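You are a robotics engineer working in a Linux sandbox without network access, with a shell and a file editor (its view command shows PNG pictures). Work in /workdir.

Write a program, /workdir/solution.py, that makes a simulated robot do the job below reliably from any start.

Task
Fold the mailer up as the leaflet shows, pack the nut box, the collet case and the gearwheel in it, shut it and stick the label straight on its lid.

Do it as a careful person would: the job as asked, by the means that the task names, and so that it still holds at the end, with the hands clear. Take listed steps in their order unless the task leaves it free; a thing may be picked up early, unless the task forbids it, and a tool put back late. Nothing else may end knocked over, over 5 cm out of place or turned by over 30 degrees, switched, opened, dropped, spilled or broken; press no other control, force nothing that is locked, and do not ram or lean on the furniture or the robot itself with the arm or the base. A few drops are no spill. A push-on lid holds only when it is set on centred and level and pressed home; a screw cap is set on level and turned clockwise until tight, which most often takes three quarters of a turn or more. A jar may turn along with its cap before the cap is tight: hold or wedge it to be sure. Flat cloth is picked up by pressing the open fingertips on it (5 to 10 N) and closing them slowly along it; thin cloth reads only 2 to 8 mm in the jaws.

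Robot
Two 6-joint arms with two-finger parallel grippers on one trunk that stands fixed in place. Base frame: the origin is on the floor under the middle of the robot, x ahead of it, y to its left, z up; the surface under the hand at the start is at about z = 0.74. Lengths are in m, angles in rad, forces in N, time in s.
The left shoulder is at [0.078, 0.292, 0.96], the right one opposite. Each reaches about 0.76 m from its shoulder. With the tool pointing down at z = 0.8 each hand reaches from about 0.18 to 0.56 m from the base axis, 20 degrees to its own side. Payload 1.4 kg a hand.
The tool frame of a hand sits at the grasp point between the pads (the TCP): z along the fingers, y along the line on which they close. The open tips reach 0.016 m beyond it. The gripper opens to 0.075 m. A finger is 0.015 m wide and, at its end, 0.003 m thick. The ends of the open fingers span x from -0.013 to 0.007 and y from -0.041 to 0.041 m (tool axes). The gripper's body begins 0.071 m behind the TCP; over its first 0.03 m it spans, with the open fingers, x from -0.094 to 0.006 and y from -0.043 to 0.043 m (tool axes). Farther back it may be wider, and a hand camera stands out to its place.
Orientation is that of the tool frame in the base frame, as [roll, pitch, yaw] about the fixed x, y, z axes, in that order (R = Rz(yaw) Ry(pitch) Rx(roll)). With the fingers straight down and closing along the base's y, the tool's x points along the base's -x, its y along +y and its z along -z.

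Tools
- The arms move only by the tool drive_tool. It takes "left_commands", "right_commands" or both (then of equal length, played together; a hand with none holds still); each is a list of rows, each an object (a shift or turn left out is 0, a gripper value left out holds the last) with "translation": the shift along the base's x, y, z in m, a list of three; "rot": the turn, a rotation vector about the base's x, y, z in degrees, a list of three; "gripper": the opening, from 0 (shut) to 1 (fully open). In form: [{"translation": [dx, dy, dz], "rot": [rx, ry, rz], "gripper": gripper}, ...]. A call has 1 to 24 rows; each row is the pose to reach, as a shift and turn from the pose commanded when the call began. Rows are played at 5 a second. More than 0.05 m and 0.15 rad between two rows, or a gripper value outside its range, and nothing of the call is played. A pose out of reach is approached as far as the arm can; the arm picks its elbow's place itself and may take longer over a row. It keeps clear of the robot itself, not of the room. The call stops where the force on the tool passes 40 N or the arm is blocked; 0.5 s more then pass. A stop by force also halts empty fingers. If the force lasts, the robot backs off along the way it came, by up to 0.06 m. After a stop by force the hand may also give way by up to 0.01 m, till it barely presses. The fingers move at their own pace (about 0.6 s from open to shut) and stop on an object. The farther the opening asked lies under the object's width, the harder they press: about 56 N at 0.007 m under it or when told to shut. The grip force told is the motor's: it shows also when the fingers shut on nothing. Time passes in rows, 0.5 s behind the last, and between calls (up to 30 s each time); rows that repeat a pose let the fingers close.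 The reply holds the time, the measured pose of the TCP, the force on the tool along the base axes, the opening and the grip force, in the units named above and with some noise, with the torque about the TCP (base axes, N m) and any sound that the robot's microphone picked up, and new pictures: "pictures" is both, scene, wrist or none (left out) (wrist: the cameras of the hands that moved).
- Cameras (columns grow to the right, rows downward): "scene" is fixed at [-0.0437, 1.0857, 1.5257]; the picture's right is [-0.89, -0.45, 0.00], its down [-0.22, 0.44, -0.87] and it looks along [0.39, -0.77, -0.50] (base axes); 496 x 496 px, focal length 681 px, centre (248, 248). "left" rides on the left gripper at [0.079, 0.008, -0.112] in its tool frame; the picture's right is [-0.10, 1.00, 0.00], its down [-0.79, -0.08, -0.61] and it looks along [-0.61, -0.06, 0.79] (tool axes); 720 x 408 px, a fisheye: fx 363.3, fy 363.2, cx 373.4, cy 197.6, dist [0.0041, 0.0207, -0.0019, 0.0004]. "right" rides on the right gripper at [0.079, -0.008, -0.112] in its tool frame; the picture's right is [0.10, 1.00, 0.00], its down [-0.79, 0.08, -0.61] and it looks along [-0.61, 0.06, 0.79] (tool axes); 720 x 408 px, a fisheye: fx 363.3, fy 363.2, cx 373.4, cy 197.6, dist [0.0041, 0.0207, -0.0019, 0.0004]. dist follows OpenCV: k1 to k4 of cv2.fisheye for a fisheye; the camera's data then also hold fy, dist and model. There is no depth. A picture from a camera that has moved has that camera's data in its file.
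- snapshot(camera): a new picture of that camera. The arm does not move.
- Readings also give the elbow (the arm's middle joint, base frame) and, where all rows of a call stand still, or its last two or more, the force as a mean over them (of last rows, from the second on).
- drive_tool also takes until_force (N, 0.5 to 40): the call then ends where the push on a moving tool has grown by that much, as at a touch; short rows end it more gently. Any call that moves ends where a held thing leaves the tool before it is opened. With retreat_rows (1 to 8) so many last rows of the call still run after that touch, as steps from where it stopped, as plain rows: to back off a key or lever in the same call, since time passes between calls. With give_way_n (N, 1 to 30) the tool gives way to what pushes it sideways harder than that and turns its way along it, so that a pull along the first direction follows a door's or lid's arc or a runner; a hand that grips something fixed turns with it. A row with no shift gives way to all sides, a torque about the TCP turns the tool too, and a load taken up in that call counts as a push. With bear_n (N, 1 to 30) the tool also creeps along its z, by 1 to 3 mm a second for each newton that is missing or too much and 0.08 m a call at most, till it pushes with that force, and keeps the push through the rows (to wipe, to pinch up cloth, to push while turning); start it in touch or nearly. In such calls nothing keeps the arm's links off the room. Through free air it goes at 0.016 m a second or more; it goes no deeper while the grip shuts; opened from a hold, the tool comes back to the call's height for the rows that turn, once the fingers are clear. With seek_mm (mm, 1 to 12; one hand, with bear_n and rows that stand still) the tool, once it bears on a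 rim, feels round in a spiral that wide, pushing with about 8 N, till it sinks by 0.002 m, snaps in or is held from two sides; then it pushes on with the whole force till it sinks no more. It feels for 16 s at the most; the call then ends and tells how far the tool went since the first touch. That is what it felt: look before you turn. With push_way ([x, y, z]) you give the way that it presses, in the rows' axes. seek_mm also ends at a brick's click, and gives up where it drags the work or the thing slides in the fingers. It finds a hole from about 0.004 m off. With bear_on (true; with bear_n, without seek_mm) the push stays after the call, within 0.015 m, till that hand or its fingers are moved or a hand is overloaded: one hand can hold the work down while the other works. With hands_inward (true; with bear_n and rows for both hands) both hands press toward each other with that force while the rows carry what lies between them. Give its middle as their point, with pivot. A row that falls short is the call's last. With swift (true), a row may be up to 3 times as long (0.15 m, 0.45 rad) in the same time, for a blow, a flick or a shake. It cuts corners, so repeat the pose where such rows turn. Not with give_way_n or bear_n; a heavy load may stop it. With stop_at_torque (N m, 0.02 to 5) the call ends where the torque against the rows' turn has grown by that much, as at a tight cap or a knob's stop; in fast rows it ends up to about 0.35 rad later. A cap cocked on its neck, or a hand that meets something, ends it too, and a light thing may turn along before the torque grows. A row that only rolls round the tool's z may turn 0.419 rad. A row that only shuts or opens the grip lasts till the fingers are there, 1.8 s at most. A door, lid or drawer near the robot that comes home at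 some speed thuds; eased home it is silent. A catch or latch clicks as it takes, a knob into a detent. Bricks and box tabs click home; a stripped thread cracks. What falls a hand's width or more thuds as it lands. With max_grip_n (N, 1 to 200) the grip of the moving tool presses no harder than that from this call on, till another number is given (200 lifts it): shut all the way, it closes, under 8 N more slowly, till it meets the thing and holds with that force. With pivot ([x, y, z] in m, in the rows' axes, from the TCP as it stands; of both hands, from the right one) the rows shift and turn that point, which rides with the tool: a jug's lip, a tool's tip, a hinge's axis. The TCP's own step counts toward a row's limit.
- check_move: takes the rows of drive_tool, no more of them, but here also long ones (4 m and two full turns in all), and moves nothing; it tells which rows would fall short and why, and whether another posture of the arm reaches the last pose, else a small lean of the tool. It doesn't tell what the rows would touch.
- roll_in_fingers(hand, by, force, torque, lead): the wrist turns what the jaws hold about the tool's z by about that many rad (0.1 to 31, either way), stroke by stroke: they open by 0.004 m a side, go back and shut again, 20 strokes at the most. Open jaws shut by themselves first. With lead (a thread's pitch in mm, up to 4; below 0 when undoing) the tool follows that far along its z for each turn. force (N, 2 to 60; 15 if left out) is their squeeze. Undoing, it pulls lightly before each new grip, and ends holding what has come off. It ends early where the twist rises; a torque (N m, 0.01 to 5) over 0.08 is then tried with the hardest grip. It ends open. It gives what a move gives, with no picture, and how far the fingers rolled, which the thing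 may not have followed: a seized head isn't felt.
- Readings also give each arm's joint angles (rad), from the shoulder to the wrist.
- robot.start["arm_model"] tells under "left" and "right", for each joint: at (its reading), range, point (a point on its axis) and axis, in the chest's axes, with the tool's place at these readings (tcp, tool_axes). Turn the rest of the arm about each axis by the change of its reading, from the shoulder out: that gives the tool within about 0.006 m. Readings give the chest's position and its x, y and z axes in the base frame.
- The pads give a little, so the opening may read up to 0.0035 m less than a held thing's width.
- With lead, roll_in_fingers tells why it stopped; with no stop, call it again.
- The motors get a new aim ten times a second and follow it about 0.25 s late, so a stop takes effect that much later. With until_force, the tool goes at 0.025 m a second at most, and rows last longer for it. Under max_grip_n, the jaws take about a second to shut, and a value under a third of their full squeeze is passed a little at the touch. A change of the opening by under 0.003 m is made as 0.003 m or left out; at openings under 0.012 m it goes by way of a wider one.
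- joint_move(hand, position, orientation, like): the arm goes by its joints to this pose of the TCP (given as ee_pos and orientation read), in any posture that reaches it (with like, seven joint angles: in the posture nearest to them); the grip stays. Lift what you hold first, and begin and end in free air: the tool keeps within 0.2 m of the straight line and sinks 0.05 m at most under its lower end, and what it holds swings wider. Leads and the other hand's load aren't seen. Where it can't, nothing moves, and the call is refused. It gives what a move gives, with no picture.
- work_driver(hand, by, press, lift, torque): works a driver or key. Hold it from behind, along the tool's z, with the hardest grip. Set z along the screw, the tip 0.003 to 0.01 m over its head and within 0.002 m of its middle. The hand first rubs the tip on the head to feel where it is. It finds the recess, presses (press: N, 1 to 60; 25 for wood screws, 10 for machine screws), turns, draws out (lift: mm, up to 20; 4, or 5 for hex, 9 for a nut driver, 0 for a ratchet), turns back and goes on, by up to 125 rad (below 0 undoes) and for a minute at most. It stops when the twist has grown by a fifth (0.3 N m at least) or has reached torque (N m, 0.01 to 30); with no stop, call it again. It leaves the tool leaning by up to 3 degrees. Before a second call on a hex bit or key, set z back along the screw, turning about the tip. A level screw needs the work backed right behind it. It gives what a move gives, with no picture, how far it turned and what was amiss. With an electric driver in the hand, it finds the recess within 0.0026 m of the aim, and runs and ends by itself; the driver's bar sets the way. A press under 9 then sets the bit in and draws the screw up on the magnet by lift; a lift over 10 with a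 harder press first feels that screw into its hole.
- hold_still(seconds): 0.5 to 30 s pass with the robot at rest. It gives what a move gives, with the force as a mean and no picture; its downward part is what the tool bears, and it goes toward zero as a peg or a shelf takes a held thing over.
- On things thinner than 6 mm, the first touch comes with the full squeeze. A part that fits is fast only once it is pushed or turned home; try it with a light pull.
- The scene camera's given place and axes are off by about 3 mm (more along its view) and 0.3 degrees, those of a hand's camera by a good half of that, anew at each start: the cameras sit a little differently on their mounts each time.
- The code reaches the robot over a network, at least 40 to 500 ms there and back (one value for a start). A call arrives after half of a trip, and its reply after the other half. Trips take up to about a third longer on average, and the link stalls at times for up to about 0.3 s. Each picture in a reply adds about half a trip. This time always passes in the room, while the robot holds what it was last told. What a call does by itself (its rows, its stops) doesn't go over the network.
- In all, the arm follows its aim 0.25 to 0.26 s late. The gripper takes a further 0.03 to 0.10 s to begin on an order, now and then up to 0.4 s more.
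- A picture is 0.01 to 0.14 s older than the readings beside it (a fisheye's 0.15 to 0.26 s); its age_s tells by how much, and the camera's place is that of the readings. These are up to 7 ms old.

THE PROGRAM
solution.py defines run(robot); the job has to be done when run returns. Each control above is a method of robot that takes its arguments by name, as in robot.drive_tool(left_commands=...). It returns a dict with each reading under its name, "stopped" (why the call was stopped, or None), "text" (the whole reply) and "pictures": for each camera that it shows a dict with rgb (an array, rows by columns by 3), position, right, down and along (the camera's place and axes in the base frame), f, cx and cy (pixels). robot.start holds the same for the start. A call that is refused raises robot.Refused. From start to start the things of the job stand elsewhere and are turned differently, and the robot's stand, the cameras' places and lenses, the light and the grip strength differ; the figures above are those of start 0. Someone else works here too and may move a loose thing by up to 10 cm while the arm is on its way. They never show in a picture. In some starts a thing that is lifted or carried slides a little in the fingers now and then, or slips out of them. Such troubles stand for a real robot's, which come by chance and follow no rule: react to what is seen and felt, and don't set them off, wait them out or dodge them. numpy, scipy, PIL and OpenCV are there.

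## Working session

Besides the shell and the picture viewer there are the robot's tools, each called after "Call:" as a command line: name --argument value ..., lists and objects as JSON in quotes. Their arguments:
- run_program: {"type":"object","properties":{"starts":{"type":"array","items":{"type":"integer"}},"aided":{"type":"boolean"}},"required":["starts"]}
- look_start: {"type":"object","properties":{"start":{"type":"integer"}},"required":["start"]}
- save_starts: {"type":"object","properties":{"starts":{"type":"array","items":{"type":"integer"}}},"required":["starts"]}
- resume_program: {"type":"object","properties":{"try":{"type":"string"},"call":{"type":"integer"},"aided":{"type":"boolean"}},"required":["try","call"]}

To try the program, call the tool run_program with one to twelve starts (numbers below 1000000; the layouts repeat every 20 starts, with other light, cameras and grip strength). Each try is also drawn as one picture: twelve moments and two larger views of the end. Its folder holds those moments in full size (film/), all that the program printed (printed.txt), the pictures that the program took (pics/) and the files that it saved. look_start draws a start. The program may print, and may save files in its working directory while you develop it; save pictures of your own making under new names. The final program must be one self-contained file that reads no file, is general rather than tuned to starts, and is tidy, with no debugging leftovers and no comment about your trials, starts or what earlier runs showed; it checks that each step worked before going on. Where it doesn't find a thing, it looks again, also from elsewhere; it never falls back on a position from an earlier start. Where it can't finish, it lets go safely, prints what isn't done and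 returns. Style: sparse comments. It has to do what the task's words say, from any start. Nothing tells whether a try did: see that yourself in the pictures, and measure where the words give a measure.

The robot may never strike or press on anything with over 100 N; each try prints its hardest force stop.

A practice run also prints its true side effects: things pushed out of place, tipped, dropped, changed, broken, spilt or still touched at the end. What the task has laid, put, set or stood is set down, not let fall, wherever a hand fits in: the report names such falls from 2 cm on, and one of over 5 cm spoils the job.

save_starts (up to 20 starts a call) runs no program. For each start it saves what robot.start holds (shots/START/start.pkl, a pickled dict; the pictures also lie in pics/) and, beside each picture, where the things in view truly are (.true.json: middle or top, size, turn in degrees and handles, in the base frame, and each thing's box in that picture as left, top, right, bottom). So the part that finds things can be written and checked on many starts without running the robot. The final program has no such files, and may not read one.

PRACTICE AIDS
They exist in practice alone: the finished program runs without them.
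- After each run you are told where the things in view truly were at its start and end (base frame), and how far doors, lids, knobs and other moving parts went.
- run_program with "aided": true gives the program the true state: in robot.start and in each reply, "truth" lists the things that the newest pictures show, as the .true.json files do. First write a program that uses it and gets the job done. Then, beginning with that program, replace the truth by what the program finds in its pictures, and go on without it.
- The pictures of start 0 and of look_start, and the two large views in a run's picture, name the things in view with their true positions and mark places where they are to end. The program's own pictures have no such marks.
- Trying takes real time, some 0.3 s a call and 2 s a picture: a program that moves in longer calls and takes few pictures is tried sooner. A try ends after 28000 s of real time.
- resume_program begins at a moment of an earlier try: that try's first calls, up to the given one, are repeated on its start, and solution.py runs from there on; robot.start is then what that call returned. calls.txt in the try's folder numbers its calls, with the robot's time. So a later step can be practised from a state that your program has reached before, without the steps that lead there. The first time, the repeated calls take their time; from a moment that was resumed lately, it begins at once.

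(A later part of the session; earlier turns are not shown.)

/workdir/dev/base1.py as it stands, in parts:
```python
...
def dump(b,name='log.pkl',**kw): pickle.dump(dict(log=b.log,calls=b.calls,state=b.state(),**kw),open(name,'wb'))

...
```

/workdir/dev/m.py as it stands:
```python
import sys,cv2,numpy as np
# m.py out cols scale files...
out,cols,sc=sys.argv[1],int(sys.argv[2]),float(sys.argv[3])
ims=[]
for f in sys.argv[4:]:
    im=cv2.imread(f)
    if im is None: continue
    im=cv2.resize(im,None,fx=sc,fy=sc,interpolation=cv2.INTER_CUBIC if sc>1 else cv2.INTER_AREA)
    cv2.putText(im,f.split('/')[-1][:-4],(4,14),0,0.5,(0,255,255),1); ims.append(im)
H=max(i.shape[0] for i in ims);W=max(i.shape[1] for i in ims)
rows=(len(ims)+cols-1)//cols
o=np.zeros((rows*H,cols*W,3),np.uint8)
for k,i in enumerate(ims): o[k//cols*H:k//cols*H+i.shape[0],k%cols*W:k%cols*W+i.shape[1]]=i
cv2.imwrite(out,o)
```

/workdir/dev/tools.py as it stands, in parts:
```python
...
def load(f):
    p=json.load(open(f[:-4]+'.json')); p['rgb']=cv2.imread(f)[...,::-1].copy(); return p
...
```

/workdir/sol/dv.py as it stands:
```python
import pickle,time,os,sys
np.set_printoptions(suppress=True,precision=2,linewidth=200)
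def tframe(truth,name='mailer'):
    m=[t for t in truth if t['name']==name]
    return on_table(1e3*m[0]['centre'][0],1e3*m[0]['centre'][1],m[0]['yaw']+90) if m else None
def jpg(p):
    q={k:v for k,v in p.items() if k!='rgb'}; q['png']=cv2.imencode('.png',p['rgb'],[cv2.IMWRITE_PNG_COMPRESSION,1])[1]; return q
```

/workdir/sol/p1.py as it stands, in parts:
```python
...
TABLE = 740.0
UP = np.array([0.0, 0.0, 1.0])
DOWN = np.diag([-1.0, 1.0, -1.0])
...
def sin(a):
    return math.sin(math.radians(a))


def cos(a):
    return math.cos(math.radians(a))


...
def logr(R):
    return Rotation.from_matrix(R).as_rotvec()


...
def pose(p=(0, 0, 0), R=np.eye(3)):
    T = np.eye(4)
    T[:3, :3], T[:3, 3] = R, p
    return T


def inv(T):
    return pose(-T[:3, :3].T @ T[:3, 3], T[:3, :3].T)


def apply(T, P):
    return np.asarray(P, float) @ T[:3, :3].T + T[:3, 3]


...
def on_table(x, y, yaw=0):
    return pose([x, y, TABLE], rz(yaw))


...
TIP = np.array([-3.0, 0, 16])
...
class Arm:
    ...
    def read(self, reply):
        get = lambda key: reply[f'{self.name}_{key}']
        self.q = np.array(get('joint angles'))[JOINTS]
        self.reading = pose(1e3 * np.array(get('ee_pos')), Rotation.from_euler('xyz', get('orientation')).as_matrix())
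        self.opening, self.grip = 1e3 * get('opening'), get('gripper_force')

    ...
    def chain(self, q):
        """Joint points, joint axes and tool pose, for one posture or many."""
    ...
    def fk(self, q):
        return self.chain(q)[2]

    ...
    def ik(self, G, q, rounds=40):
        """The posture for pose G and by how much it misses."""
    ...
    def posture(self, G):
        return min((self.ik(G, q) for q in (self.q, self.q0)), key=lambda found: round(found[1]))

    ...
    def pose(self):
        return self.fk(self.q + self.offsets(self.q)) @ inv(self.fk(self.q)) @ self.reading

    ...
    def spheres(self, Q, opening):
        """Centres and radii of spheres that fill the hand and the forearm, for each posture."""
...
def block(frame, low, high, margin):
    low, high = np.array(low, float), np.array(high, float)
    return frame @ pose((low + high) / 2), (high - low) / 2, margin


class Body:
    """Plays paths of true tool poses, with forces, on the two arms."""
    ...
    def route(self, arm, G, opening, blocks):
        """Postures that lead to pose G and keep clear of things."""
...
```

Call:
run_program --starts '[3,9,14]' --aided true

```text
start 3: the program crashed; ended at 184 s after 81 calls; force stops 1, the hardest at 40 N; side effects: none; picture: runs/096_start3/film.png
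truly, at the start (base frame, m): mailer middle [0.411, -0.057, 0.741], turned -88.0 degrees; nut box middle [0.427, 0.218, 0.748], turned 173.0 degrees; mailer inside top [0.415, -0.056, 0.743], turned -88.0 degrees; collet case middle [0.338, 0.32, 0.748], turned -30.0 degrees; gearwheel middle [0.333, 0.399, 0.748], turned -42.0 degrees; label middle [0.51, -0.28, 0.806], turned -90.0 degrees; red gear guard middle [0.29, -0.584, 0.765], turned -90.0 degrees; motor module middle [0.19, -0.581, 0.766], turned -90.0 degrees; mailer left inner wall middle [0.405, 0.13, 0.741], turned to -0.0 degrees (shut 90.0, open 0.0); mailer left wall top middle [0.406, 0.095, 0.741], turned to -0.0 degrees (shut 90.0, open 0.0); mailer left front ear middle [0.325, 0.044, 0.741], turned to -0.0 degrees (shut 90.0, open 0.0); leaflet middle [0.585, 0.304, 0.873], turned -89.0 degrees; mailer left outer wall middle [0.407, 0.059, 0.741], turned to -0.0 degrees (shut 90.0, open 0.0); spindle gear middle [0.4, -0.643, 0.767], turned 0.0 degrees; mailer right inner wall middle [0.416, -0.243, 0.741], turned to -0.0 degrees (shut 90.0, open 0.0); headstock middle [0.22, -0.675, 0.776], turned -90.0 degrees
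truly, at the end (base frame, m): mailer middle [0.411, -0.057, 0.741], turned -88.0 degrees; nut box middle [0.427, 0.218, 0.748], turned 173.0 degrees; mailer inside top [0.415, -0.056, 0.743], turned -88.0 degrees; collet case middle [0.338, 0.32, 0.748], turned -30.0 degrees; gearwheel middle [0.333, 0.399, 0.748], turned -42.0 degrees; label middle [0.51, -0.28, 0.806], turned -90.0 degrees; mailer back wall middle [0.495, -0.054, 0.741], turned to -0.0 degrees (shut 90.0, open 0.0); mailer front wall middle [0.327, -0.059, 0.741], turned to 0.0 degrees (shut 90.0, open 0.0); mailer right outer wall middle [0.414, -0.172, 0.741], turned to -0.0 degrees (shut 90.0, open 0.0); mailer right back ear middle [0.496, -0.157, 0.741], turned to 0.0 degrees (shut 90.0, open 0.0); mailer left outer wall middle [0.407, 0.059, 0.741], turned to -0.0 degrees (shut 90.0, open 0.0); mailer left back ear middle [0.49, 0.049, 0.741], turned to 0.0 degrees (shut 90.0, open 0.0); mailer right front ear middle [0.331, -0.162, 0.741], turned to -0.0 degrees (shut 90.0, open 0.0); mailer left front ear middle [0.325, 0.044, 0.741], turned to -0.0 degrees (shut 90.0, open 0.0); mailer lid middle [0.577, -0.052, 0.741], turned to -0.0 degrees (shut 90.0, open 0.0); mailer right wall top middle [0.415, -0.208, 0.741], turned to -0.0 degrees (shut 90.0, open 0.0)
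truly, parts that move: mailer left inner wall turns from 90 (shut) to 0 (open) degrees: -0 at the start, -0 to -0 on the way, -0 at the end; mailer left wall top turns from 90 (shut) to 0 (open) degrees: -0 at the start, -0 to -0 on the way, -0 at the end; mailer left front ear turns from 90 (shut) to 0 (open) degrees: -0 at the start, -0 to -0 on the way, -0 at the end; mailer left outer wall turns from 90 (shut) to 0 (open) degrees: -0 at the start, -0 to -0 on the way, -0 at the end; mailer right inner wall turns from 90 (shut) to 0 (open) degrees: -0 at the start, -0 to -0 on the way, -0 at the end; mailer left back ear turns from 90 (shut) to 0 (open) degrees: 0 at the start, 0 to 0 on the way, 0 at the end; mailer front wall turns from 90 (shut) to 0 (open) degrees: 0 at the start, 0 to 0 on the way, 0 at the end; mailer back wall turns from 90 (shut) to 0 (open) degrees: -0 at the start, -0 to -0 on the way, -0 at the end
Traceback (most recent call last):
  File "solution.py", line 405, in run
    o=arm.other; P,e=b.route(o,pose([260,o.side*420,1000],DOWN),75,blocks); b.move({o:(P,None,None)})
                                                                            ~~~~~~^^^^^^^^^^^^^^^^^^^
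  File "solution.py", line 308, in move
    self.play(rows, options)
    ~~~~~~~~~^^^^^^^^^^^^^^^
  File "solution.py", line 341, in play
    raise Trouble(why or short[0])
<run_path>.Trouble: stopped in row 6 (left hand): the force on the tool passed its limit at 40 N (the readings are from after the stop); the commanded pose is now the measured one

start 9: the program ran to its end; ended at 395 s after 170 calls; force stops 0; side effects: none; picture: runs/096_start9/film.png
truly, at the start (base frame, m): mailer middle [0.38, -0.086, 0.741], turned -84.0 degrees; nut box middle [0.446, 0.284, 0.748], turned 22.0 degrees; mailer inside top [0.384, -0.085, 0.743], turned -84.0 degrees; collet case middle [0.367, 0.377, 0.748], turned -94.0 degrees; gearwheel middle [0.304, 0.219, 0.748], turned -131.0 degrees; label middle [0.56, -0.28, 0.806], turned -90.0 degrees; mailer left inner wall middle [0.36, 0.1, 0.741], turned to -0.0 degrees (shut 90.0, open 0.0); mailer front wall middle [0.296, -0.095, 0.741], turned to 0.0 degrees (shut 90.0, open 0.0); mailer left wall top middle [0.364, 0.065, 0.741], turned to -0.0 degrees (shut 90.0, open 0.0); mailer left front ear middle [0.287, 0.007, 0.741], turned to -0.0 degrees (shut 90.0, open 0.0); mailer left outer wall middle [0.367, 0.03, 0.741], turned to -0.0 degrees (shut 90.0, open 0.0); mailer right front ear middle [0.308, -0.197, 0.741], turned to -0.0 degrees (shut 90.0, open 0.0); mailer left back ear middle [0.451, 0.025, 0.741], turned to 0.0 degrees (shut 90.0, open 0.0); mailer right outer wall middle [0.392, -0.201, 0.741], turned to -0.0 degrees (shut 90.0, open 0.0); mailer back wall middle [0.463, -0.077, 0.741], turned to -0.0 degrees (shut 90.0, open 0.0); leaflet middle [0.634, 0.293, 0.873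], turned -91.0 degrees
truly, at the end (base frame, m): mailer middle [0.38, -0.086, 0.741], turned -84.0 degrees; nut box middle [0.446, 0.284, 0.748], turned 22.0 degrees; mailer inside top [0.384, -0.085, 0.743], turned -84.0 degrees; collet case middle [0.367, 0.377, 0.748], turned -94.0 degrees; gearwheel middle [0.304, 0.219, 0.748], turned -131.0 degrees; label middle [0.56, -0.28, 0.806], turned -90.0 degrees; mailer right wall top middle [0.396, -0.237, 0.741], turned to -0.0 degrees (shut 90.0, open 0.0); mailer right inner wall middle [0.399, -0.272, 0.741], turned to -0.0 degrees (shut 90.0, open 0.0); mailer right outer wall middle [0.392, -0.201, 0.741], turned to -0.0 degrees (shut 90.0, open 0.0); mailer right front ear middle [0.308, -0.197, 0.741], turned to -0.0 degrees (shut 90.0, open 0.0); mailer right back ear middle [0.472, -0.179, 0.741], turned to 0.0 degrees (shut 90.0, open 0.0); mailer front wall middle [0.296, -0.095, 0.741], turned to 0.0 degrees (shut 90.0, open 0.0); mailer right lid wing middle [0.555, -0.164, 0.741], turned to 0.0 degrees (shut 90.0, open 0.0); mailer back wall middle [0.463, -0.077, 0.741], turned to -0.0 degrees (shut 90.0, open 0.0); mailer lid middle [0.545, -0.068, 0.741], turned to -0.0 degrees (shut 90.0, open 0.0); mailer left front ear middle [0.287, 0.007, 0.741], turned to -0.0 degrees (shut 90.0, open 0.0)
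truly, parts that move: mailer left inner wall turns from 90 (shut) to 0 (open) degrees: -0 at the start, -0 to -0 on the way, -0 at the end; mailer front wall turns from 90 (shut) to 0 (open) degrees: 0 at the start, 0 to 0 on the way, 0 at the end; mailer left wall top turns from 90 (shut) to 0 (open) degrees: -0 at the start, -0 to -0 on the way, -0 at the end; mailer left front ear turns from 90 (shut) to 0 (open) degrees: -0 at the start, -0 to -0 on the way, -0 at the end; mailer left outer wall turns from 90 (shut) to 0 (open) degrees: -0 at the start, -0 to -0 on the way, -0 at the end; mailer right front ear turns from 90 (shut) to 0 (open) degrees: -0 at the start, -0 to -0 on the way, -0 at the end; mailer left back ear turns from 90 (shut) to 0 (open) degrees: 0 at the start, 0 to 0 on the way, 0 at the end; mailer right outer wall turns from 90 (shut) to 0 (open) degrees: -0 at the start, -0 to -0 on the way, -0 at the end
72 ['stopped', 'text', 'taken', 'truth', 'pictures']

start 14: the program ran to its end; ended at 376 s after 169 calls; force stops 0; side effects: none; picture: runs/096_start14/film.png
truly, at the start (base frame, m): mailer middle [0.4, -0.089, 0.741], turned -108.0 degrees; nut box middle [0.391, 0.203, 0.748], turned 142.0 degrees; mailer inside top [0.403, -0.09, 0.743], turned -108.0 degrees; collet case middle [0.435, 0.286, 0.748], turned 78.0 degrees; gearwheel middle [0.397, 0.403, 0.748], turned 139.0 degrees; label middle [0.61, -0.28, 0.806], turned -90.0 degrees; mailer right front ear middle [0.289, -0.16, 0.741], turned to -0.0 degrees (shut 90.0, open 0.0); mailer front wall middle [0.32, -0.062, 0.741], turned to 0.0 degrees (shut 90.0, open 0.0); mailer right outer wall middle [0.363, -0.199, 0.741], turned to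 -0.0 degrees (shut 90.0, open 0.0); mailer right wall top middle [0.352, -0.233, 0.741], turned to -0.0 degrees (shut 90.0, open 0.0); mailer right inner wall middle [0.341, -0.266, 0.741], turned to -0.0 degrees (shut 90.0, open 0.0); mailer right back ear middle [0.446, -0.212, 0.741], turned to 0.0 degrees (shut 90.0, open 0.0); mailer back wall middle [0.48, -0.115, 0.741], turned to -0.0 degrees (shut 90.0, open 0.0); mailer left front ear middle [0.354, 0.035, 0.741], turned to -0.0 degrees (shut 90.0, open 0.0); mailer left outer wall middle [0.436, 0.021, 0.741], turned to -0.0 degrees (shut 90.0, open 0.0); mailer left back ear middle [0.51, -0.017, 0.741], turned to 0.0 degrees (shut 90.0, open 0.0)
truly, at the end (base frame, m): mailer middle [0.4, -0.089, 0.741], turned -108.0 degrees; nut box middle [0.391, 0.203, 0.748], turned 142.0 degrees; mailer inside top [0.403, -0.09, 0.743], turned -108.0 degrees; collet case middle [0.435, 0.286, 0.748], turned 78.0 degrees; gearwheel middle [0.397, 0.403, 0.748], turned 139.0 degrees; label middle [0.61, -0.28, 0.806], turned -90.0 degrees; mailer right outer wall middle [0.363, -0.199, 0.741], turned to -0.0 degrees (shut 90.0, open 0.0); mailer right wall top middle [0.352, -0.233, 0.741], turned to -0.0 degrees (shut 90.0, open 0.0); mailer right back ear middle [0.446, -0.212, 0.741], turned to 0.0 degrees (shut 90.0, open 0.0); mailer right inner wall middle [0.341, -0.266, 0.741], turned to -0.0 degrees (shut 90.0, open 0.0); mailer right front ear middle [0.289, -0.16, 0.741], turned to -0.0 degrees (shut 90.0, open 0.0); mailer back wall middle [0.48, -0.115, 0.741], turned to -0.0 degrees (shut 90.0, open 0.0); mailer right lid wing middle [0.527, -0.232, 0.741], turned to 0.0 degrees (shut 90.0, open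 0.0); mailer front wall middle [0.32, -0.062, 0.741], turned to 0.0 degrees (shut 90.0, open 0.0); mailer lid middle [0.558, -0.141, 0.741], turned to -0.0 degrees (shut 90.0, open 0.0); mailer left back ear middle [0.51, -0.017, 0.741], turned to 0.0 degrees (shut 90.0, open 0.0)
truly, parts that move: mailer right front ear turns from 90 (shut) to 0 (open) degrees: -0 at the start, -0 to -0 on the way, -0 at the end; mailer front wall turns from 90 (shut) to 0 (open) degrees: 0 at the start, 0 to 0 on the way, 0 at the end; mailer right outer wall turns from 90 (shut) to 0 (open) degrees: -0 at the start, -0 to -0 on the way, -0 at the end; mailer right wall top turns from 90 (shut) to 0 (open) degrees: -0 at the start, -0 to -0 on the way, -0 at the end; mailer right inner wall turns from 90 (shut) to 0 (open) degrees: -0 at the start, -0 to -0 on the way, -0 at the end; mailer right back ear turns from 90 (shut) to 0 (open) degrees: 0 at the start, 0 to 0 on the way, 0 at the end; mailer back wall turns from 90 (shut) to 0 (open) degrees: -0 at the start, -0 to -0 on the way, -0 at the end; mailer left front ear turns from 90 (shut) to 0 (open) degrees: -0 at the start, -0 to -0 on the way, -0 at the end
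72 ['stopped', 'text', 'taken', 'truth', 'pictures']
```

```bash
cd /workdir/runs/096_start3; tail -3 calls.txt | cut -c1-300; ls film; python3 ../../dev/m.py ../../v/a.png 3 1.0 $(ls film/*.png | tail -3)
```

```text
79 181.5 s drive_tool
80 181.7 s snapshot
81 183.8 s drive_tool
00_0s.png
01_16s.png
02_33s.png
03_45s.png
04_56s.png
05_73s.png
06_96s.png
07_110s.png
08_128s.png
09_145s.png
10_167s.png
11_184s.png
```

View /workdir/v/a.png

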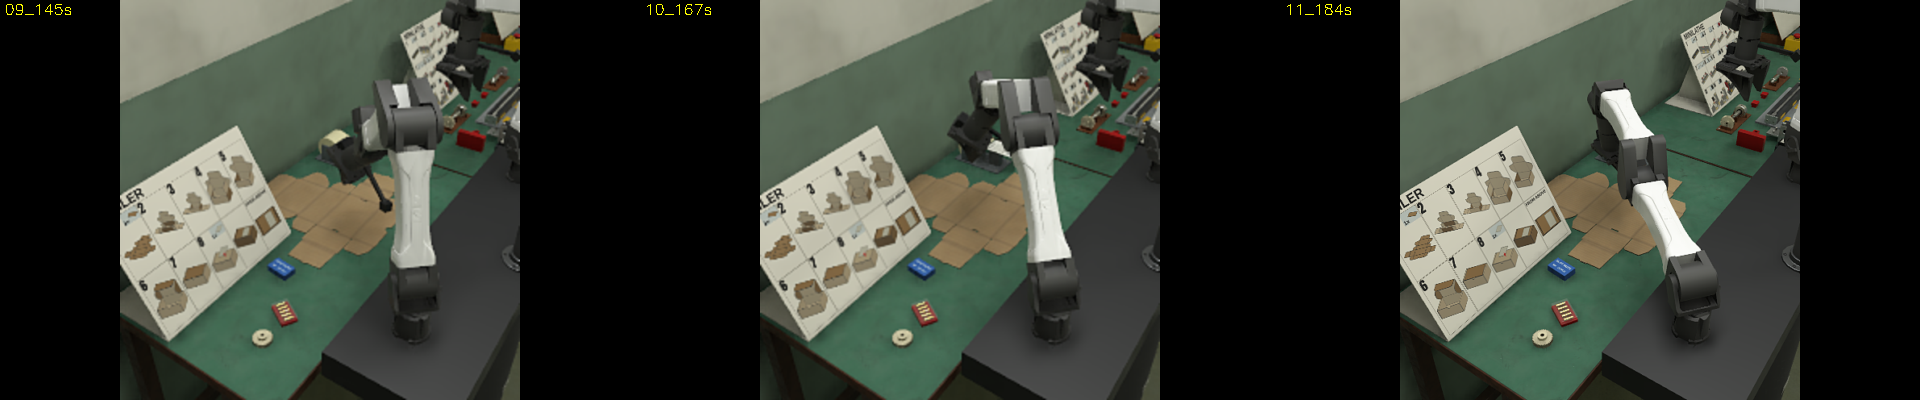

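```bash
cd /workdir/sol; cat > t0.py <<'E'
exec(open('p1.py').read()); exec(open('dv.py').read())
d=pickle.load(open('../runs/096_start3/arm.pkl','rb'))
class R: start=d['start']
b=Body(R); a=b.left; e=d['D'][-1]; a.q=e['q']; a.goal=e['cmd']; print(np.degrees(a.q), e['T'])
L=on_table(510,-280); I=np.eye(4)
blocks=[block(I,(-500,-900,600),(900,900,TABLE),50),block(I,(-200,-470,600),(168,470,850),25),block(L,(-43,-42,0),(150,42,82),45),block(L,(-25,365,0),(200,785,265),40),block(L,(180,-900,0),(400,900,900),50)]
b.right.q=b.right.posture(pose([260,-420,1000],DOWN))[0]
P,x=b.route(a,pose([260,420,1000],DOWN),75,blocks); print(x,len(P)); q=a.q
for T in P[:12]:
    q=a.ik(T,q)[0]; print(T[:3,3],np.degrees(q),a.spheres([q],75)[0][0].max(0))
E
python3 t0.py; tail -5 ../runs/096_start3/printed.txt | cut -c1-200
```

```text
[39.99 69.61 26.41 72.08 78.38 25.1 ] [[ -0.96   0.28   0.02 430.  ]
 [  0.26   0.92  -0.28 -77.8 ]
 [ -0.1   -0.26  -0.96 849.3 ]
 [  0.     0.     0.     1.  ]]
0.0 80
[433.92 -78.06 864.75] [39.71 68.9  24.42 73.41 78.31 24.79] [ 527.06  113.76 1122.86]
[436.05 -78.33 879.2 ] [39.59 68.22 22.51 74.74 78.28 24.68] [ 528.36  115.13 1136.8 ]
[437.76 -78.25 893.64] [39.46 67.53 20.61 76.06 78.25 24.57] [ 529.23  116.55 1150.59]
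[439.05 -77.82 908.03] [39.34 66.84 18.74 77.36 78.22 24.46] [ 529.66  118.03 1164.23]
[439.92 -77.05 922.36] [39.21 66.14 16.87 78.67 78.19 24.34] [ 529.65  119.57 1177.67]
[440.38 -75.93 936.6 ] [39.09 65.37 15.15 79.9  78.16 24.23] [ 529.21  121.22 1190.91]
[440.43 -74.49 950.74] [38.96 63.88 14.9  80.38 78.13 24.12] [ 528.34  123.75 1203.92]
[440.07 -72.73 964.74] [38.84 61.58 16.3  80.01 78.1  24.  ] [ 527.06  127.37 1216.69]
[439.3  -70.65 978.59] [38.71 58.97 18.35 79.31 78.07 23.89] [ 525.33  131.64 1229.17]
[438.14 -68.26 992.27] [38.59 56.42 20.27 78.68 78.04 23.78] [ 523.19  136.1  1241.37]
[ 436.59  -65.57 1005.76] [38.47 53.88 22.18 78.05 78.01 23.66] [ 520.64  140.79 1253.25]
[ 434.65  -62.6  1019.03] [38.34 51.33 24.08 77.43 77.98 23.55] [ 517.69  145.72 1264.8 ]
    self.play(rows, options)
    ~~~~~~~~~^^^^^^^^^^^^^^^
  File "solution.py", line 341, in play
    raise Trouble(why or short[0])
<run_path>.Trouble: stopped in row 6 (left hand): the force on the tool passed its limit at 40 N (the readings are from after the stop); the commanded pose is now the measured one
```

```bash
cd /workdir/sol; cat > t1.py <<'E'
import sys
old={}; exec(open('../dev/kin.py').read()+open('../dev/cam.py').read()+open('../dev/flat.py').read(),old)
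exec(open('p1.py').read()); exec(open('dv.py').read())
from scipy.optimize import least_squares
def mm(T,s): T=T.copy(); T[:3,3]*=s; return T
out={}
for st in(3,9,14):
    d=pickle.load(open(f'../runs/096_start{st}/arm.pkl','rb'))
    class R: start=d['start']
    b=Body(R); F=mm(d['F']@pose([0,0,2.5]),1e-3)
    for arm in b.arms:
        D=[e for e in d['D'] if e['h']==arm.name]
        if not D: continue
        x=np.zeros(6)
        for e in D:
            e['p']['rgb']=cv2.imdecode(e['p']['png'],1); e['M']=inv(e['T'])@mm(old['cam_pose'](e['p']),1e3)
        cam=lambda e,x:arm.fk(e['q']+x)@inv(arm.fk(e['q']))@e['T']@e['M']
        for rnd in range(3):
            for e in D:
                C,r,ok,uv,Hs=old['fit_flat'](e['p'],mm(cam(e,x),1e-3),F,*([] if rnd==0 else [(15,8,4,3,3,2)]))
                S=np.diag([1e-3]*3+[1]*3); e['C']=mm(C,1e3); e['H']=S@Hs@S; e['n']=ok.sum(); e['rms']=np.sqrt(np.mean(r[ok]**2)) if ok.any() else 9
            def res(x):
                o=[]
                for e in D:
                    E=inv(e['C'])@cam(e,x); o+=[np.r_[E[:3,3],300*logr(E[:3,:3])]*(e['n']>50)]
                return np.concatenate(o)
            x=least_squares(res,x,loss='cauchy',f_scale=3).x
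        print(st,arm.name,np.degrees(x),[(int(e['n']),round(float(e['rms']),1)) for e in D][:12])
        out[st,arm.name]=[{k:e[k] for k in('q','T','cmd','M','C','H','n','rms')} for e in D]
    out[st]=d['start'],d['F']
pickle.dump(out,open('cal.pkl','wb'))
E
python3 t1.py
```

```text
3 left [-0.26  3.79 -4.06  3.66  1.34 -5.83] [(157, 0.5), (157, 0.5), (131, 0.3), (131, 0.4), (138, 0.6), (147, 0.3), (149, 0.4), (112, 0.4), (128, 0.4), (94, 0.5), (166, 0.5), (146, 0.3)]
9 left [-0.86 -1.31  1.82 -0.41 -1.74 -0.29] [(131, 0.6), (137, 0.7), (161, 0.5), (197, 0.6), (147, 0.5), (143, 0.5), (148, 0.6), (173, 0.5), (120, 0.5), (167, 0.6), (195, 0.6), (176, 0.5)]
9 right [ 0.85  1.51 -1.74  1.13  2.77  1.4 ] [(144, 0.4), (202, 0.5), (190, 0.4), (153, 0.5), (139, 0.6), (188, 0.5), (170, 0.6), (164, 0.6), (171, 0.6), (144, 0.5), (129, 0.7), (147, 0.6)]
14 left [ 0.58  0.86 -0.31 -0.37  0.99 -0.99] [(172, 0.5), (145, 0.6), (142, 0.6), (150, 0.6), (143, 0.5), (182, 0.6), (147, 0.6), (180, 0.5), (157, 0.5), (166, 0.5), (129, 0.5), (93, 0.6)]
14 right [-0.39  1.92 -2.25  2.59  0.2  -1.55] [(138, 0.4), (161, 0.5), (166, 0.4), (140, 0.5), (162, 0.5), (173, 0.5), (86, 0.5), (146, 0.6), (162, 0.5), (170, 0.6), (135, 0.6), (146, 0.6)]
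```

```bash
cd /workdir/sol; cat > t2.py <<'E'
exec(open('p1.py').read()); exec(open('dv.py').read())
out=pickle.load(open('cal.pkl','rb'))
def tw(w,v=(0,0,0),p=(0,0,0)): return np.r_[np.array(v)+np.cross(p,w),w]
for st,h in[k for k in out if isinstance(k,tuple)]:
    class R: start=out[st][0]
    b=Body(R); arm=getattr(b,h); D=[e for e in out[st,h] if e['n']>60 and e['rms']<1]; F=out[st][1]
    def feats(e,x0):
        q=e['q']+x0; P,A,T=arm.chain(q); J=np.array([tw(A[i],p=P[i]) for i in range(6)]).T; C=T@e['M']; f={}
        f['off']=J,[0.05]*6
        f['mount']=np.array([tw((0,0,0),v) for v in C[:3,:3].T]+[tw(w,p=C[:3,3]) for w in C[:3,:3].T]).T,[2]*3+[0.004]*3
        f['F']=np.array([tw((0,0,0),(1,0,0)),tw((0,0,0),(0,1,0)),tw(UP,p=F[:3,3])]).T,[0.4,0.4,0.006]
        com=[(apply(T,[-35,0,-130]),1.0,6),(P[4],0.4,4),((P[2]+P[3])/2,0.8,3),(P[2],0.5,2)]
        tau=np.array([sum(m*-9.8e-3*np.cross(A[i],c-P[i])[2] for c,m,n in com if i<n) for i in range(6)])
        f['grav']=J*tau,[1e-4,0.005,0.005,0.02,0.02,0.02]
        f['gsign']=J*np.tanh(tau/0.1),[0.01]*6
        f['scale']=J*(e['q']-arm.q0),[0.02]*6
        dq=arm.ik(e['cmd'],e['q'])[0]-arm.ik(e['T'],e['q'])[0]; e['dq']=dq; e['tau']=tau
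        f['lag']=J*dq,[0.5]*6
        f['lsign']=J*np.tanh(dq/0.002),[0.01]*6
        f['base']=np.array([tw((0,0,0),v) for v in np.eye(3)]+[tw(w,p=P[0]) for w in np.eye(3)[:2]]).T,[3]*3+[0.01]*2
        f['len']=np.array([tw((0,0,0),(P[i+1]-P[i])/np.linalg.norm(P[i+1]-P[i])) for i in(1,2)]).T,[3]*2
        f['sin']=np.hstack([J*np.sin(e['q']),J*np.cos(e['q'])]),[0.02]*12
        return f
    x0=np.zeros(6)
    def solve(keys,show=True):
        A=[];y=[];W=[];TT=[]
        for e in D:
            f=feats(e,x0); Tt=arm.fk(e['q']+x0)@inv(arm.fk(e['q']))@e['T']; C=Tt@e['M']; E=inv(C)@e['C']
            B=np.zeros((6,6)); Rc=C[:3,:3]; K=np.cross(np.eye(3),C[:3,3])
            B[:3,:3]=Rc.T; B[:3,3:]=-Rc.T@K; B[3:,3:]=Rc.T
            A.append(B@np.hstack([f[k][0] for k in keys])); y.append(np.r_[E[:3,3],logr(E[:3,:3])])
            W.append(np.linalg.inv(np.linalg.inv(e['H']/1.5**2)+np.diag([0.2**2]*3+[0.0005**2]*3)))
            t=apply(inv(C),apply(Tt,TIP)); TT.append(np.hstack([np.eye(3),-np.cross(np.eye(3),t)]))
        sg=np.concatenate([f[k][1] for k in keys]); H=np.diag(1/sg**2)+sum(a.T@w@a for a,w in zip(A,W)); x=np.linalg.solve(H,sum(a.T@w@v for a,w,v in zip(A,W,y)))
        r=[v-a@x for a,v in zip(A,y)]; tip=np.array([np.linalg.norm(t@v) for t,v in zip(TT,r)]); chi=np.mean([v@w@v for v,w in zip(r,W)])
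        if show: print(f'  {"+".join(keys[3:]):22s} chi {chi:7.1f} tip rms {np.sqrt((tip**2).mean()):.2f} max {tip.max():.2f}',np.round(x[15:]*(1 if len(keys)>3 and keys[3] in('base','len','lag') else 57.3),2)[:12] if len(keys)>3 else (x[6:9],x[9:12]*57.3))
        return x
    for _ in range(4): x0=x0+solve(['off','mount','F'],False)[:6]
    print(st,h,len(D),np.degrees(x0)); base=['off','mount','F']
    for k in([],['grav'],['gsign'],['scale'],['lag'],['lsign'],['base'],['len'],['sin'],['grav','gsign']): solve(base+k)
E
python3 t2.py
```

```text
3 left 36 [-0.3   1.37 -1.19  3.33  1.36 -5.82]
                         chi    56.6 tip rms 2.69 max 7.26 (array([-0.29, -0.66,  4.14]), array([-0.05,  0.06,  0.  ]))
  grav                   chi    53.7 tip rms 2.59 max 7.03 [0.   0.03 0.   0.63 0.93 0.15]
  gsign                  chi    53.9 tip rms 2.66 max 6.77 [ 0.   -0.   -0.    1.37  0.06  0.08]
  scale                  chi    46.1 tip rms 2.48 max 5.42 [-1.29 -0.53 -0.16 -0.27 -0.4  -0.06]
  lag                    chi    43.5 tip rms 2.52 max 6.47 [-1.04 -0.23 -0.17 -0.16 -0.48 -0.26]
  lsign                  chi    41.2 tip rms 2.47 max 6.40 [-0.22 -0.07 -0.03 -0.03 -0.11 -0.06]
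  base                   chi    51.3 tip rms 2.55 max 8.31 [ 7.97 -7.36 -0.69 -0.   -0.01]
  len                    chi    55.1 tip rms 2.63 max 6.98 [-0.68 -0.31]
  sin                    chi    36.6 tip rms 2.33 max 5.44 [-0.35 -1.16 -0.4  -0.27 -0.15 -0.06  1.55 -0.56  0.41  0.35  0.42 -0.21]
  grav+gsign             chi    50.5 tip rms 2.54 max 6.66 [ 0.    0.03 -0.04  0.54 -2.33 -0.04  0.   -0.02  0.    1.02  0.51  0.  ]
9 left 36 [-0.94  0.4   0.25 -0.37 -1.99 -0.33]
                         chi    34.6 tip rms 2.09 max 4.23 (array([ 2.12,  1.23, -7.86]), array([-0.11,  0.08, -0.05]))
  grav                   chi    26.6 tip rms 2.00 max 3.89 [ 0.    0.08  0.07  0.27  1.71 -0.07]
  gsign                  chi    33.8 tip rms 2.05 max 4.09 [ 0.   -0.    0.    0.2   0.09  0.08]
  scale                  chi    21.7 tip rms 1.78 max 2.89 [-0.53 -0.48 -0.73 -0.58 -0.62  0.  ]
  lag                    chi    24.8 tip rms 1.99 max 3.85 [-0.98 -0.02 -0.03 -0.09 -0.32 -0.13]
  lsign                  chi    25.3 tip rms 2.00 max 3.66 [-0.18 -0.   -0.01 -0.03 -0.04 -0.02]
  base                   chi    19.1 tip rms 1.60 max 3.21 [ 0.05 -0.02  0.14  0.   -0.02]
  len                    chi    25.2 tip rms 1.89 max 3.64 [-2.72 -2.98]
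  sin                    chi    21.1 tip rms 1.79 max 3.07 [ 0.28 -0.67  0.36 -0.58  0.28  0.01  0.91 -0.39  0.69  0.24  0.66 -0.1 ]
  grav+gsign             chi    25.3 tip rms 2.00 max 4.17 [ 0.    0.08  0.04  0.28 -0.83  0.08  0.   -0.06  0.02  0.08  0.39 -0.04]
9 right 36 [0.44 0.08 0.22 0.93 2.61 1.24]
                         chi    28.4 tip rms 1.55 max 2.69 (array([0.24, 1.85, 1.93]), array([-0.19, -0.11, -0.12]))
  grav                   chi    18.9 tip rms 1.38 max 2.47 [ 0.    0.07  0.04  0.58  1.17 -1.49]
  gsign                  chi    22.5 tip rms 1.50 max 2.86 [ 0.   -0.   -0.    0.28  0.09 -0.08]
  scale                  chi    20.8 tip rms 1.57 max 3.26 [-0.67 -0.65 -0.46 -0.42 -0.24  0.04]
  lag                    chi    21.8 tip rms 1.39 max 3.00 [-0.87 -0.12 -0.19 -0.17 -0.35 -0.11]
  lsign                  chi    21.6 tip rms 1.40 max 2.94 [-0.17 -0.04 -0.05 -0.05 -0.1  -0.02]
  base                   chi    21.4 tip rms 1.46 max 2.29 [ 6.94  4.15 -1.85 -0.   -0.01]
  len                    chi    26.6 tip rms 1.50 max 3.09 [-1.17 -0.49]
  sin                    chi    19.0 tip rms 1.54 max 2.89 [-0.6  -0.37 -0.16 -0.15  0.3  -0.    0.34  0.24  0.47  0.69  0.42  0.17]
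  grav+gsign             chi    17.5 tip rms 1.37 max 2.63 [ 0.    0.06  0.02  0.47  0.08 -0.06  0.   -0.04 -0.    0.14  0.17 -0.22]
14 left 36 [ 0.2   0.76 -0.63  0.2   0.44 -1.73]
                         chi    33.4 tip rms 2.41 max 4.63 (array([-2.35, -0.09,  2.  ]), array([0.12, 0.01, 0.09]))
  grav                   chi    27.6 tip rms 2.49 max 5.50 [ 0.    0.08  0.04  0.42  1.79 -0.26]
  gsign                  chi    33.0 tip rms 2.39 max 4.64 [ 0.   -0.    0.   -0.31  0.08  0.08]
  scale                  chi    20.4 tip rms 2.21 max 5.80 [-0.67 -0.64 -0.85 -0.66 -0.6   0.08]
  lag                    chi    22.7 tip rms 2.13 max 4.21 [-0.8  -0.04 -0.11 -0.1  -0.27 -0.02]
  lsign                  chi    21.4 tip rms 2.14 max 4.32 [-0.18 -0.01 -0.04 -0.02 -0.06 -0.01]
  base                   chi    18.8 tip rms 2.09 max 4.34 [-2.65 -1.4  -2.09 -0.   -0.02]
  len                    chi    23.5 tip rms 2.10 max 5.10 [-3.93 -2.76]
  sin                    chi    18.8 tip rms 2.19 max 5.88 [-1.6  -0.63  0.04 -0.71 -0.64  0.05 -0.54  0.32  0.91 -0.04  0.64 -0.36]
  grav+gsign             chi    26.3 tip rms 2.50 max 5.52 [ 0.    0.08  0.03  0.44 -0.71  0.04  0.   -0.06  0.02 -0.31  0.4  -0.07]
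14 right 35 [-1.19 -0.25  0.43  2.36 -0.01 -0.44]
                         chi    60.2 tip rms 2.04 max 4.02 (array([1.76, 1.18, 1.55]), array([-0.2 , -0.3 , -0.37]))
  grav                   chi    45.9 tip rms 2.03 max 3.62 [ 0.    0.09  0.03  0.65 -0.53 -3.7 ]
  gsign                  chi    54.0 tip rms 2.02 max 3.86 [ 0.    0.01 -0.01  0.29 -0.18 -0.14]
  scale                  chi    50.7 tip rms 1.93 max 3.17 [-0.48 -0.34 -0.36 -0.45  0.3   0.  ]
  lag                    chi    50.0 tip rms 2.04 max 4.08 [-0.72 -0.14 -0.15 -0.25 -0.3  -0.34]
  lsign                  chi    49.4 tip rms 2.04 max 3.98 [-0.19 -0.04 -0.04 -0.08 -0.1  -0.11]
  base                   chi    20.0 tip rms 1.61 max 3.43 [10.52 -0.71 -1.24 -0.   -0.03]
  len                    chi    55.2 tip rms 1.98 max 3.46 [ 0.04 -1.75]
  sin                    chi    48.7 tip rms 1.94 max 3.20 [-0.57 -0.29  0.1  -0.17  0.86 -0.01 -0.11  0.17  0.37  0.8  -0.05  0.04]
  grav+gsign             chi    39.2 tip rms 2.02 max 3.78 [ 0.    0.09 -0.02  0.48 -3.23 -0.11  0.   -0.04  0.01  0.22  0.46 -0.5 ]
```

```bash
cd /workdir/sol; python3 - <<'E'
s=open('t2.py').read()
s=s[:s.index("    for k in([],")]
s=s.replace("        if show: print(","        if show==2:\n            i=0\n            for k in keys:\n                n=len(f[k][1]); print('     ',k,np.round(x[i:i+n]*np.where(np.array(f[k][1])<0.1,57.3,1),2),np.round(np.sqrt(np.diag(np.linalg.inv(H)))[i:i+n]*np.where(np.array(f[k][1])<0.1,57.3,1),2)); i+=n\n        if show: print(").replace(""",np.round(x[15:]*(1 if len(keys)>3 and keys[3] in('base','len','lag') else 57.3),2)[:12] if len(keys)>3 else (x[6:9],x[9:12]*57.3))""",")")
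s=s.replace("[3]*3+[0.01]*2","[5]*3+[0.02]*2")
s+='''    for k in(['base','lsign'],['base','lag'],['base','lsign','grav'],['base','lsign','grav','gsign'],['base','lsign','grav','len'],['base','lsign','grav','scale'],['base','lsign','grav','sin'],['base','lsign','grav','gsign','len','scale','sin']): solve(base+k)
    if st!=9: solve(base+['base','lsign','grav','len','scale'],2)
'''
open('t3.py','w').write(s)
E
python3 t3.py
```

```text
3 left 36 [-0.3   1.37 -1.19  3.33  1.36 -5.82]
  base+lsign             chi    36.7 tip rms 2.32 max 7.56
  base+lag               chi    39.0 tip rms 2.37 max 7.63
  base+lsign+grav        chi    30.9 tip rms 2.18 max 7.34
  base+lsign+grav+gsign  chi    28.8 tip rms 2.14 max 6.96
  base+lsign+grav+len    chi    24.9 tip rms 2.08 max 5.33
  base+lsign+grav+scale  chi    19.9 tip rms 2.01 max 5.84
  base+lsign+grav+sin    chi    18.7 tip rms 1.91 max 5.23
  base+lsign+grav+gsign+len+scale+sin chi     5.4 tip rms 1.26 max 2.23
      off [ 0.02  0.52 -2.03  0.17 -0.    0.11] [0.3  0.38 0.36 0.17 0.03 0.23]
      mount [-1.31  0.    3.67  0.08  0.09  0.1 ] [0.51 0.39 0.42 0.05 0.14 0.18]
      F [ 0.09 -0.08 -0.08] [0.4  0.4  0.29]
      base [ 14.53 -12.02   9.62   0.11   0.15] [2.03 1.96 1.17 0.1  0.11]
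      lsign [-0.14 -0.04 -0.   -0.02 -0.02 -0.06] [0.01 0.01 0.01 0.01 0.01 0.02]
      grav [ 0.   -0.16  0.36  2.08  2.35 -0.32] [0.01 0.04 0.07 0.2  0.55 0.72]
      len [-12.31  -7.25] [0.8  0.87]
      scale [ 0.13  3.25  2.38  2.23  0.32 -0.05] [0.09 0.25 0.18 0.16 0.18 0.03]
  base+lsign+grav+len+scale chi    12.3 tip rms 1.59 max 3.51
9 left 36 [-0.94  0.4   0.25 -0.37 -1.99 -0.33]
  base+lsign             chi    12.4 tip rms 1.48 max 2.88
  base+lag               chi    11.2 tip rms 1.44 max 3.08
  base+lsign+grav        chi     8.4 tip rms 1.28 max 2.59
  base+lsign+grav+gsign  chi     7.7 tip rms 1.28 max 2.56
  base+lsign+grav+len    chi     7.5 tip rms 1.24 max 2.28
  base+lsign+grav+scale  chi     7.1 tip rms 1.22 max 2.27
  base+lsign+grav+sin    chi     6.9 tip rms 1.21 max 2.26
  base+lsign+grav+gsign+len+scale+sin chi     5.8 tip rms 1.18 max 2.16
9 right 36 [0.44 0.08 0.22 0.93 2.61 1.24]
  base+lsign             chi    15.1 tip rms 1.29 max 2.32
  base+lag               chi    15.1 tip rms 1.28 max 2.33
  base+lsign+grav        chi     7.3 tip rms 1.04 max 1.85
  base+lsign+grav+gsign  chi     5.8 tip rms 1.02 max 1.85
  base+lsign+grav+len    chi     6.9 tip rms 1.06 max 2.27
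  base+lsign+grav+scale  chi     6.5 tip rms 1.06 max 2.03
  base+lsign+grav+sin    chi     5.3 tip rms 1.09 max 2.27
  base+lsign+grav+gsign+len+scale+sin chi     4.7 tip rms 1.06 max 2.01
14 left 36 [ 0.2   0.76 -0.63  0.2   0.44 -1.73]
  base+lsign             chi     9.2 tip rms 1.75 max 3.21
  base+lag               chi     9.5 tip rms 1.73 max 3.25
  base+lsign+grav        chi     5.8 tip rms 1.63 max 3.38
  base+lsign+grav+gsign  chi     5.6 tip rms 1.63 max 3.42
  base+lsign+grav+len    chi     4.5 tip rms 1.59 max 4.16
  base+lsign+grav+scale  chi     4.6 tip rms 1.54 max 3.62
  base+lsign+grav+sin    chi     3.7 tip rms 1.51 max 3.59
  base+lsign+grav+gsign+len+scale+sin chi     3.4 tip rms 1.53 max 3.93
      off [-0.34 -0.5   0.82 -0.48 -0.28  0.24] [0.29 0.42 0.33 0.21 0.03 0.23]
      mount [-1.7   0.39  2.5   0.09 -0.08  0.02] [0.51 0.51 0.51 0.05 0.14 0.18]
      F [-0.   -0.03  0.14] [0.4  0.4  0.29]
      base [-0.41 -4.38 -2.59 -0.01 -0.91] [2.3  2.02 1.17 0.1  0.12]
      lsign [-0.12 -0.02  0.01  0.02 -0.01 -0.  ] [0.01 0.01 0.01 0.02 0.02 0.02]
      grav [ 0.    0.05 -0.03  0.29  0.43  0.36] [0.01 0.04 0.05 0.2  0.63 0.85]
      len [-1.88 -1.23] [0.91 0.97]
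      scale [-0.08 -0.09 -0.21 -0.2  -0.41 -0.  ] [0.11 0.21 0.2  0.19 0.2  0.04]
  base+lsign+grav+len+scale chi     4.5 tip rms 1.57 max 3.98
14 right 35 [-1.19 -0.25  0.43  2.36 -0.01 -0.44]
  base+lsign             chi    13.1 tip rms 1.44 max 3.18
  base+lag               chi    13.4 tip rms 1.43 max 3.01
  base+lsign+grav        chi     7.5 tip rms 1.21 max 3.17
  base+lsign+grav+gsign  chi     5.0 tip rms 1.21 max 2.77
  base+lsign+grav+len    chi     7.4 tip rms 1.20 max 3.07
  base+lsign+grav+scale  chi     7.3 tip rms 1.22 max 3.07
  base+lsign+grav+sin    chi     5.8 tip rms 1.27 max 2.92
  base+lsign+grav+gsign+len+scale+sin chi     4.1 tip rms 1.17 max 2.67
      off [ 1.5   0.98 -0.82  0.06 -0.04  0.19] [0.31 0.46 0.5  0.24 0.03 0.23]
      mount [ 0.44  1.69  0.86 -0.05 -0.03 -0.05] [0.51 0.4  0.45 0.04 0.14 0.18]
      F [ 0.09 -0.02  0.32] [0.4  0.4  0.31]
      base [13.33 -2.53 -2.52 -0.06 -1.64] [1.37 1.89 1.21 0.05 0.09]
      lsign [-0.13 -0.01 -0.02 -0.03 -0.04 -0.08] [0.01 0.01 0.01 0.02 0.01 0.02]
      grav [0.   0.09 0.04 0.42 1.52 0.46] [0.01 0.08 0.09 0.25 0.45 0.72]
      len [-1.95 -2.32] [1.14 1.04]
      scale [0.08 0.07 0.33 0.14 0.12 0.07] [0.07 0.41 0.26 0.25 0.17 0.03]
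  base+lsign+grav+len+scale chi     7.1 tip rms 1.19 max 2.95
```

```bash
cd /workdir/sol; python3 - <<'E'
s=open('t2.py').read()
s=s[:s.index("    def solve(")]
s=s.replace("        return f","""        f['tilt']=np.array([tw(w,p=P[i]) for i in range(1,6) for w in(np.cross(A[i-1],A[i])/np.linalg.norm(np.cross(A[i-1],A[i])) if i in(1,4,5) else (P[i]-P[i-1])/np.linalg.norm(P[i]-P[i-1]),)]+[tw(np.cross(A[i],P[i]-P[i-1])/np.linalg.norm(P[i]-P[i-1]),p=P[i]) for i in(2,3)]).T,[0.02]*7
        f['tool']=np.array([tw((0,0,0),v) for v in T[:3,:3].T]+[tw(w,p=apply(T,[-44,0,-190])) for w in T[:3,:3].T]).T,[5]*3+[0.02]*3
        f['sin2']=np.hstack([J*np.sin(2*e['q']),J*np.cos(2*e['q'])]),[0.02]*12
        f['trunk']=np.array([tw(w,p=(0,0,z)) for w in np.eye(3) for z in(0,960)]).T,[0.02]*6
        f['base']=f['base'][0],[10]*3+[0.02]*2
        return f""")
s+='''
    def build():
        A=[];y=[];W=[]
        for e in D:
            f=feats(e,x0); Tt=arm.fk(e['q']+x0)@inv(arm.fk(e['q']))@e['T']; C=Tt@e['M']; E=inv(C)@e['C']
            B=np.zeros((6,6)); Rc=C[:3,:3]; K=np.cross(np.eye(3),C[:3,3]); B[:3,:3]=Rc.T; B[:3,3:]=-Rc.T@K; B[3:,3:]=Rc.T
            L=np.linalg.cholesky(np.linalg.inv(np.linalg.inv(e['H']/1.0**2)+np.diag([0.1**2]*3+[0.0003**2]*3))).T
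            A.append(L@B@np.hstack([f[k][0] for k in f])); y.append(L@np.r_[E[:3,3],logr(E[:3,:3])])
        return np.vstack(A),np.concatenate(y),np.concatenate([f[k][1] for k in f]),[f'{k}{i+1}' for k in f for i in range(len(f[k][1]))]
    def ev(S):
        a=A[:,S]*sg[S]; H=np.eye(len(S))+a.T@a; x=np.linalg.solve(H,a.T@y); return y@y-y@a@x+np.linalg.slogdet(H)[1],x*sg[S],((y-a@x)**2).sum()/len(D)
    S=list(range(15))
    for _ in range(4): A,y,sg,names=build(); x0=x0+ev(S)[1][:6]
    A,y,sg,names=build(); o=''
    while True:
        c=min((ev(S+[i])[0],i) for i in range(len(sg)) if i not in S)
        if c[0]>ev(S)[0]-15: break
        S.append(c[1]); o+=f' {names[c[1]]}({ev(S)[2]:.0f})'
    x=ev(S)[1]; print(st,h,o); print('    ',{names[i]:round(float(v*(57.3 if sg[i]<0.1 else 1)),2) for i,v in list(zip(S,x))[6:]})
'''
open('t3.py','w').write(s)
E
python3 t3.py
```

```text
3 left  lsign1(118) sin7(101) sin22(80) gsign4(73) trunk5(73) sin10(67) sin210(40) gsign5(34) grav2(31) len1(27) tilt5(26) sin9(25) len2(22) lag6(22) sin27(21) grav4(20) sin24(18) lsign2(17) sin3(17) sin23(16) sin29(15) trunk1(14) scale4(14) trunk3(14)
     {'mount1': -1.28, 'mount2': 0.77, 'mount3': 3.32, 'mount4': 0.05, 'mount5': 0.14, 'mount6': 0.15, 'F1': 0.04, 'F2': -0.14, 'F3': 0.46, 'lsign1': -0.13, 'sin7': -0.85, 'sin22': 0.27, 'gsign4': 1.69, 'trunk5': -2.8, 'sin10': -1.69, 'sin210': 0.38, 'gsign5': 0.19, 'grav2': 0.16, 'len1': -7.36, 'tilt5': 0.12, 'sin9': -0.59, 'len2': -6.26, 'lag6': -0.23, 'sin27': 0.28, 'grav4': 1.23, 'sin24': 0.09, 'lsign2': -0.02, 'sin3': -4.15, 'sin23': -0.42, 'sin29': -0.96, 'trunk1': 0.37, 'scale4': 1.0, 'trunk3': 0.27}
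9 left  base5(50) lsign1(34) lag5(30) scale3(27) gsign5(24) grav4(18) tilt3(16) lsign5(14) sin5(13)
     {'mount1': 2.64, 'mount2': 0.5, 'mount3': -6.34, 'mount4': -0.05, 'mount5': 0.02, 'mount6': -0.09, 'F1': 0.6, 'F2': -0.67, 'F3': -0.2, 'base5': -0.92, 'lsign1': -0.17, 'lag5': -0.7, 'scale3': -0.27, 'gsign5': 0.23, 'grav4': 0.52, 'tilt3': -0.17, 'lsign5': 0.15, 'sin5': 0.64}
9 right  lag1(58) gsign4(46) trunk5(45) scale1(38) base4(32) lsign5(28) grav3(26) len1(23) tilt2(22) base5(20) gsign5(18) scale4(16) scale2(15) lag6(14) lsign1(13) gsign6(12)
     {'mount1': 0.1, 'mount2': 1.68, 'mount3': 2.55, 'mount4': -0.12, 'mount5': -0.02, 'mount6': -0.01, 'F1': 0.03, 'F2': 0.07, 'F3': -0.23, 'lag1': 0.02, 'gsign4': 0.19, 'trunk5': 1.53, 'scale1': -0.15, 'base4': -0.0, 'lsign5': -0.07, 'grav3': 0.14, 'len1': -1.41, 'tilt2': -0.18, 'base5': -0.51, 'gsign5': 0.21, 'scale4': -0.25, 'scale2': 0.27, 'lag6': -0.24, 'lsign1': -0.14, 'gsign6': -0.24}
14 left  base5(50) lsign1(26) sin1(23) gsign5(19) grav3(17) grav4(15) sin9(13) sin21(12) len1(11)
     {'mount1': -1.91, 'mount2': -0.35, 'mount3': 2.33, 'mount4': 0.16, 'mount5': -0.06, 'mount6': 0.04, 'F1': 0.45, 'F2': -0.63, 'F3': 0.52, 'base5': -0.93, 'lsign1': -0.11, 'sin1': -0.41, 'gsign5': 0.3, 'grav3': -0.0, 'grav4': 0.51, 'sin9': 0.26, 'sin21': -0.39, 'len1': -1.11}
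14 right  base5(59) gsign4(45) trunk3(44) lag1(33) gsign5(27) grav2(21) grav4(15) sin25(14) tilt7(13)
     {'mount1': 0.31, 'mount2': 0.45, 'mount3': 2.34, 'mount4': -0.14, 'mount5': -0.03, 'mount6': -0.03, 'F1': -0.02, 'F2': -0.18, 'F3': 0.74, 'base5': -2.48, 'gsign4': 0.18, 'trunk3': 0.69, 'lag1': -0.33, 'gsign5': 0.08, 'grav2': 0.07, 'grav4': 0.43, 'sin25': 0.32, 'tilt7': -0.12}
```

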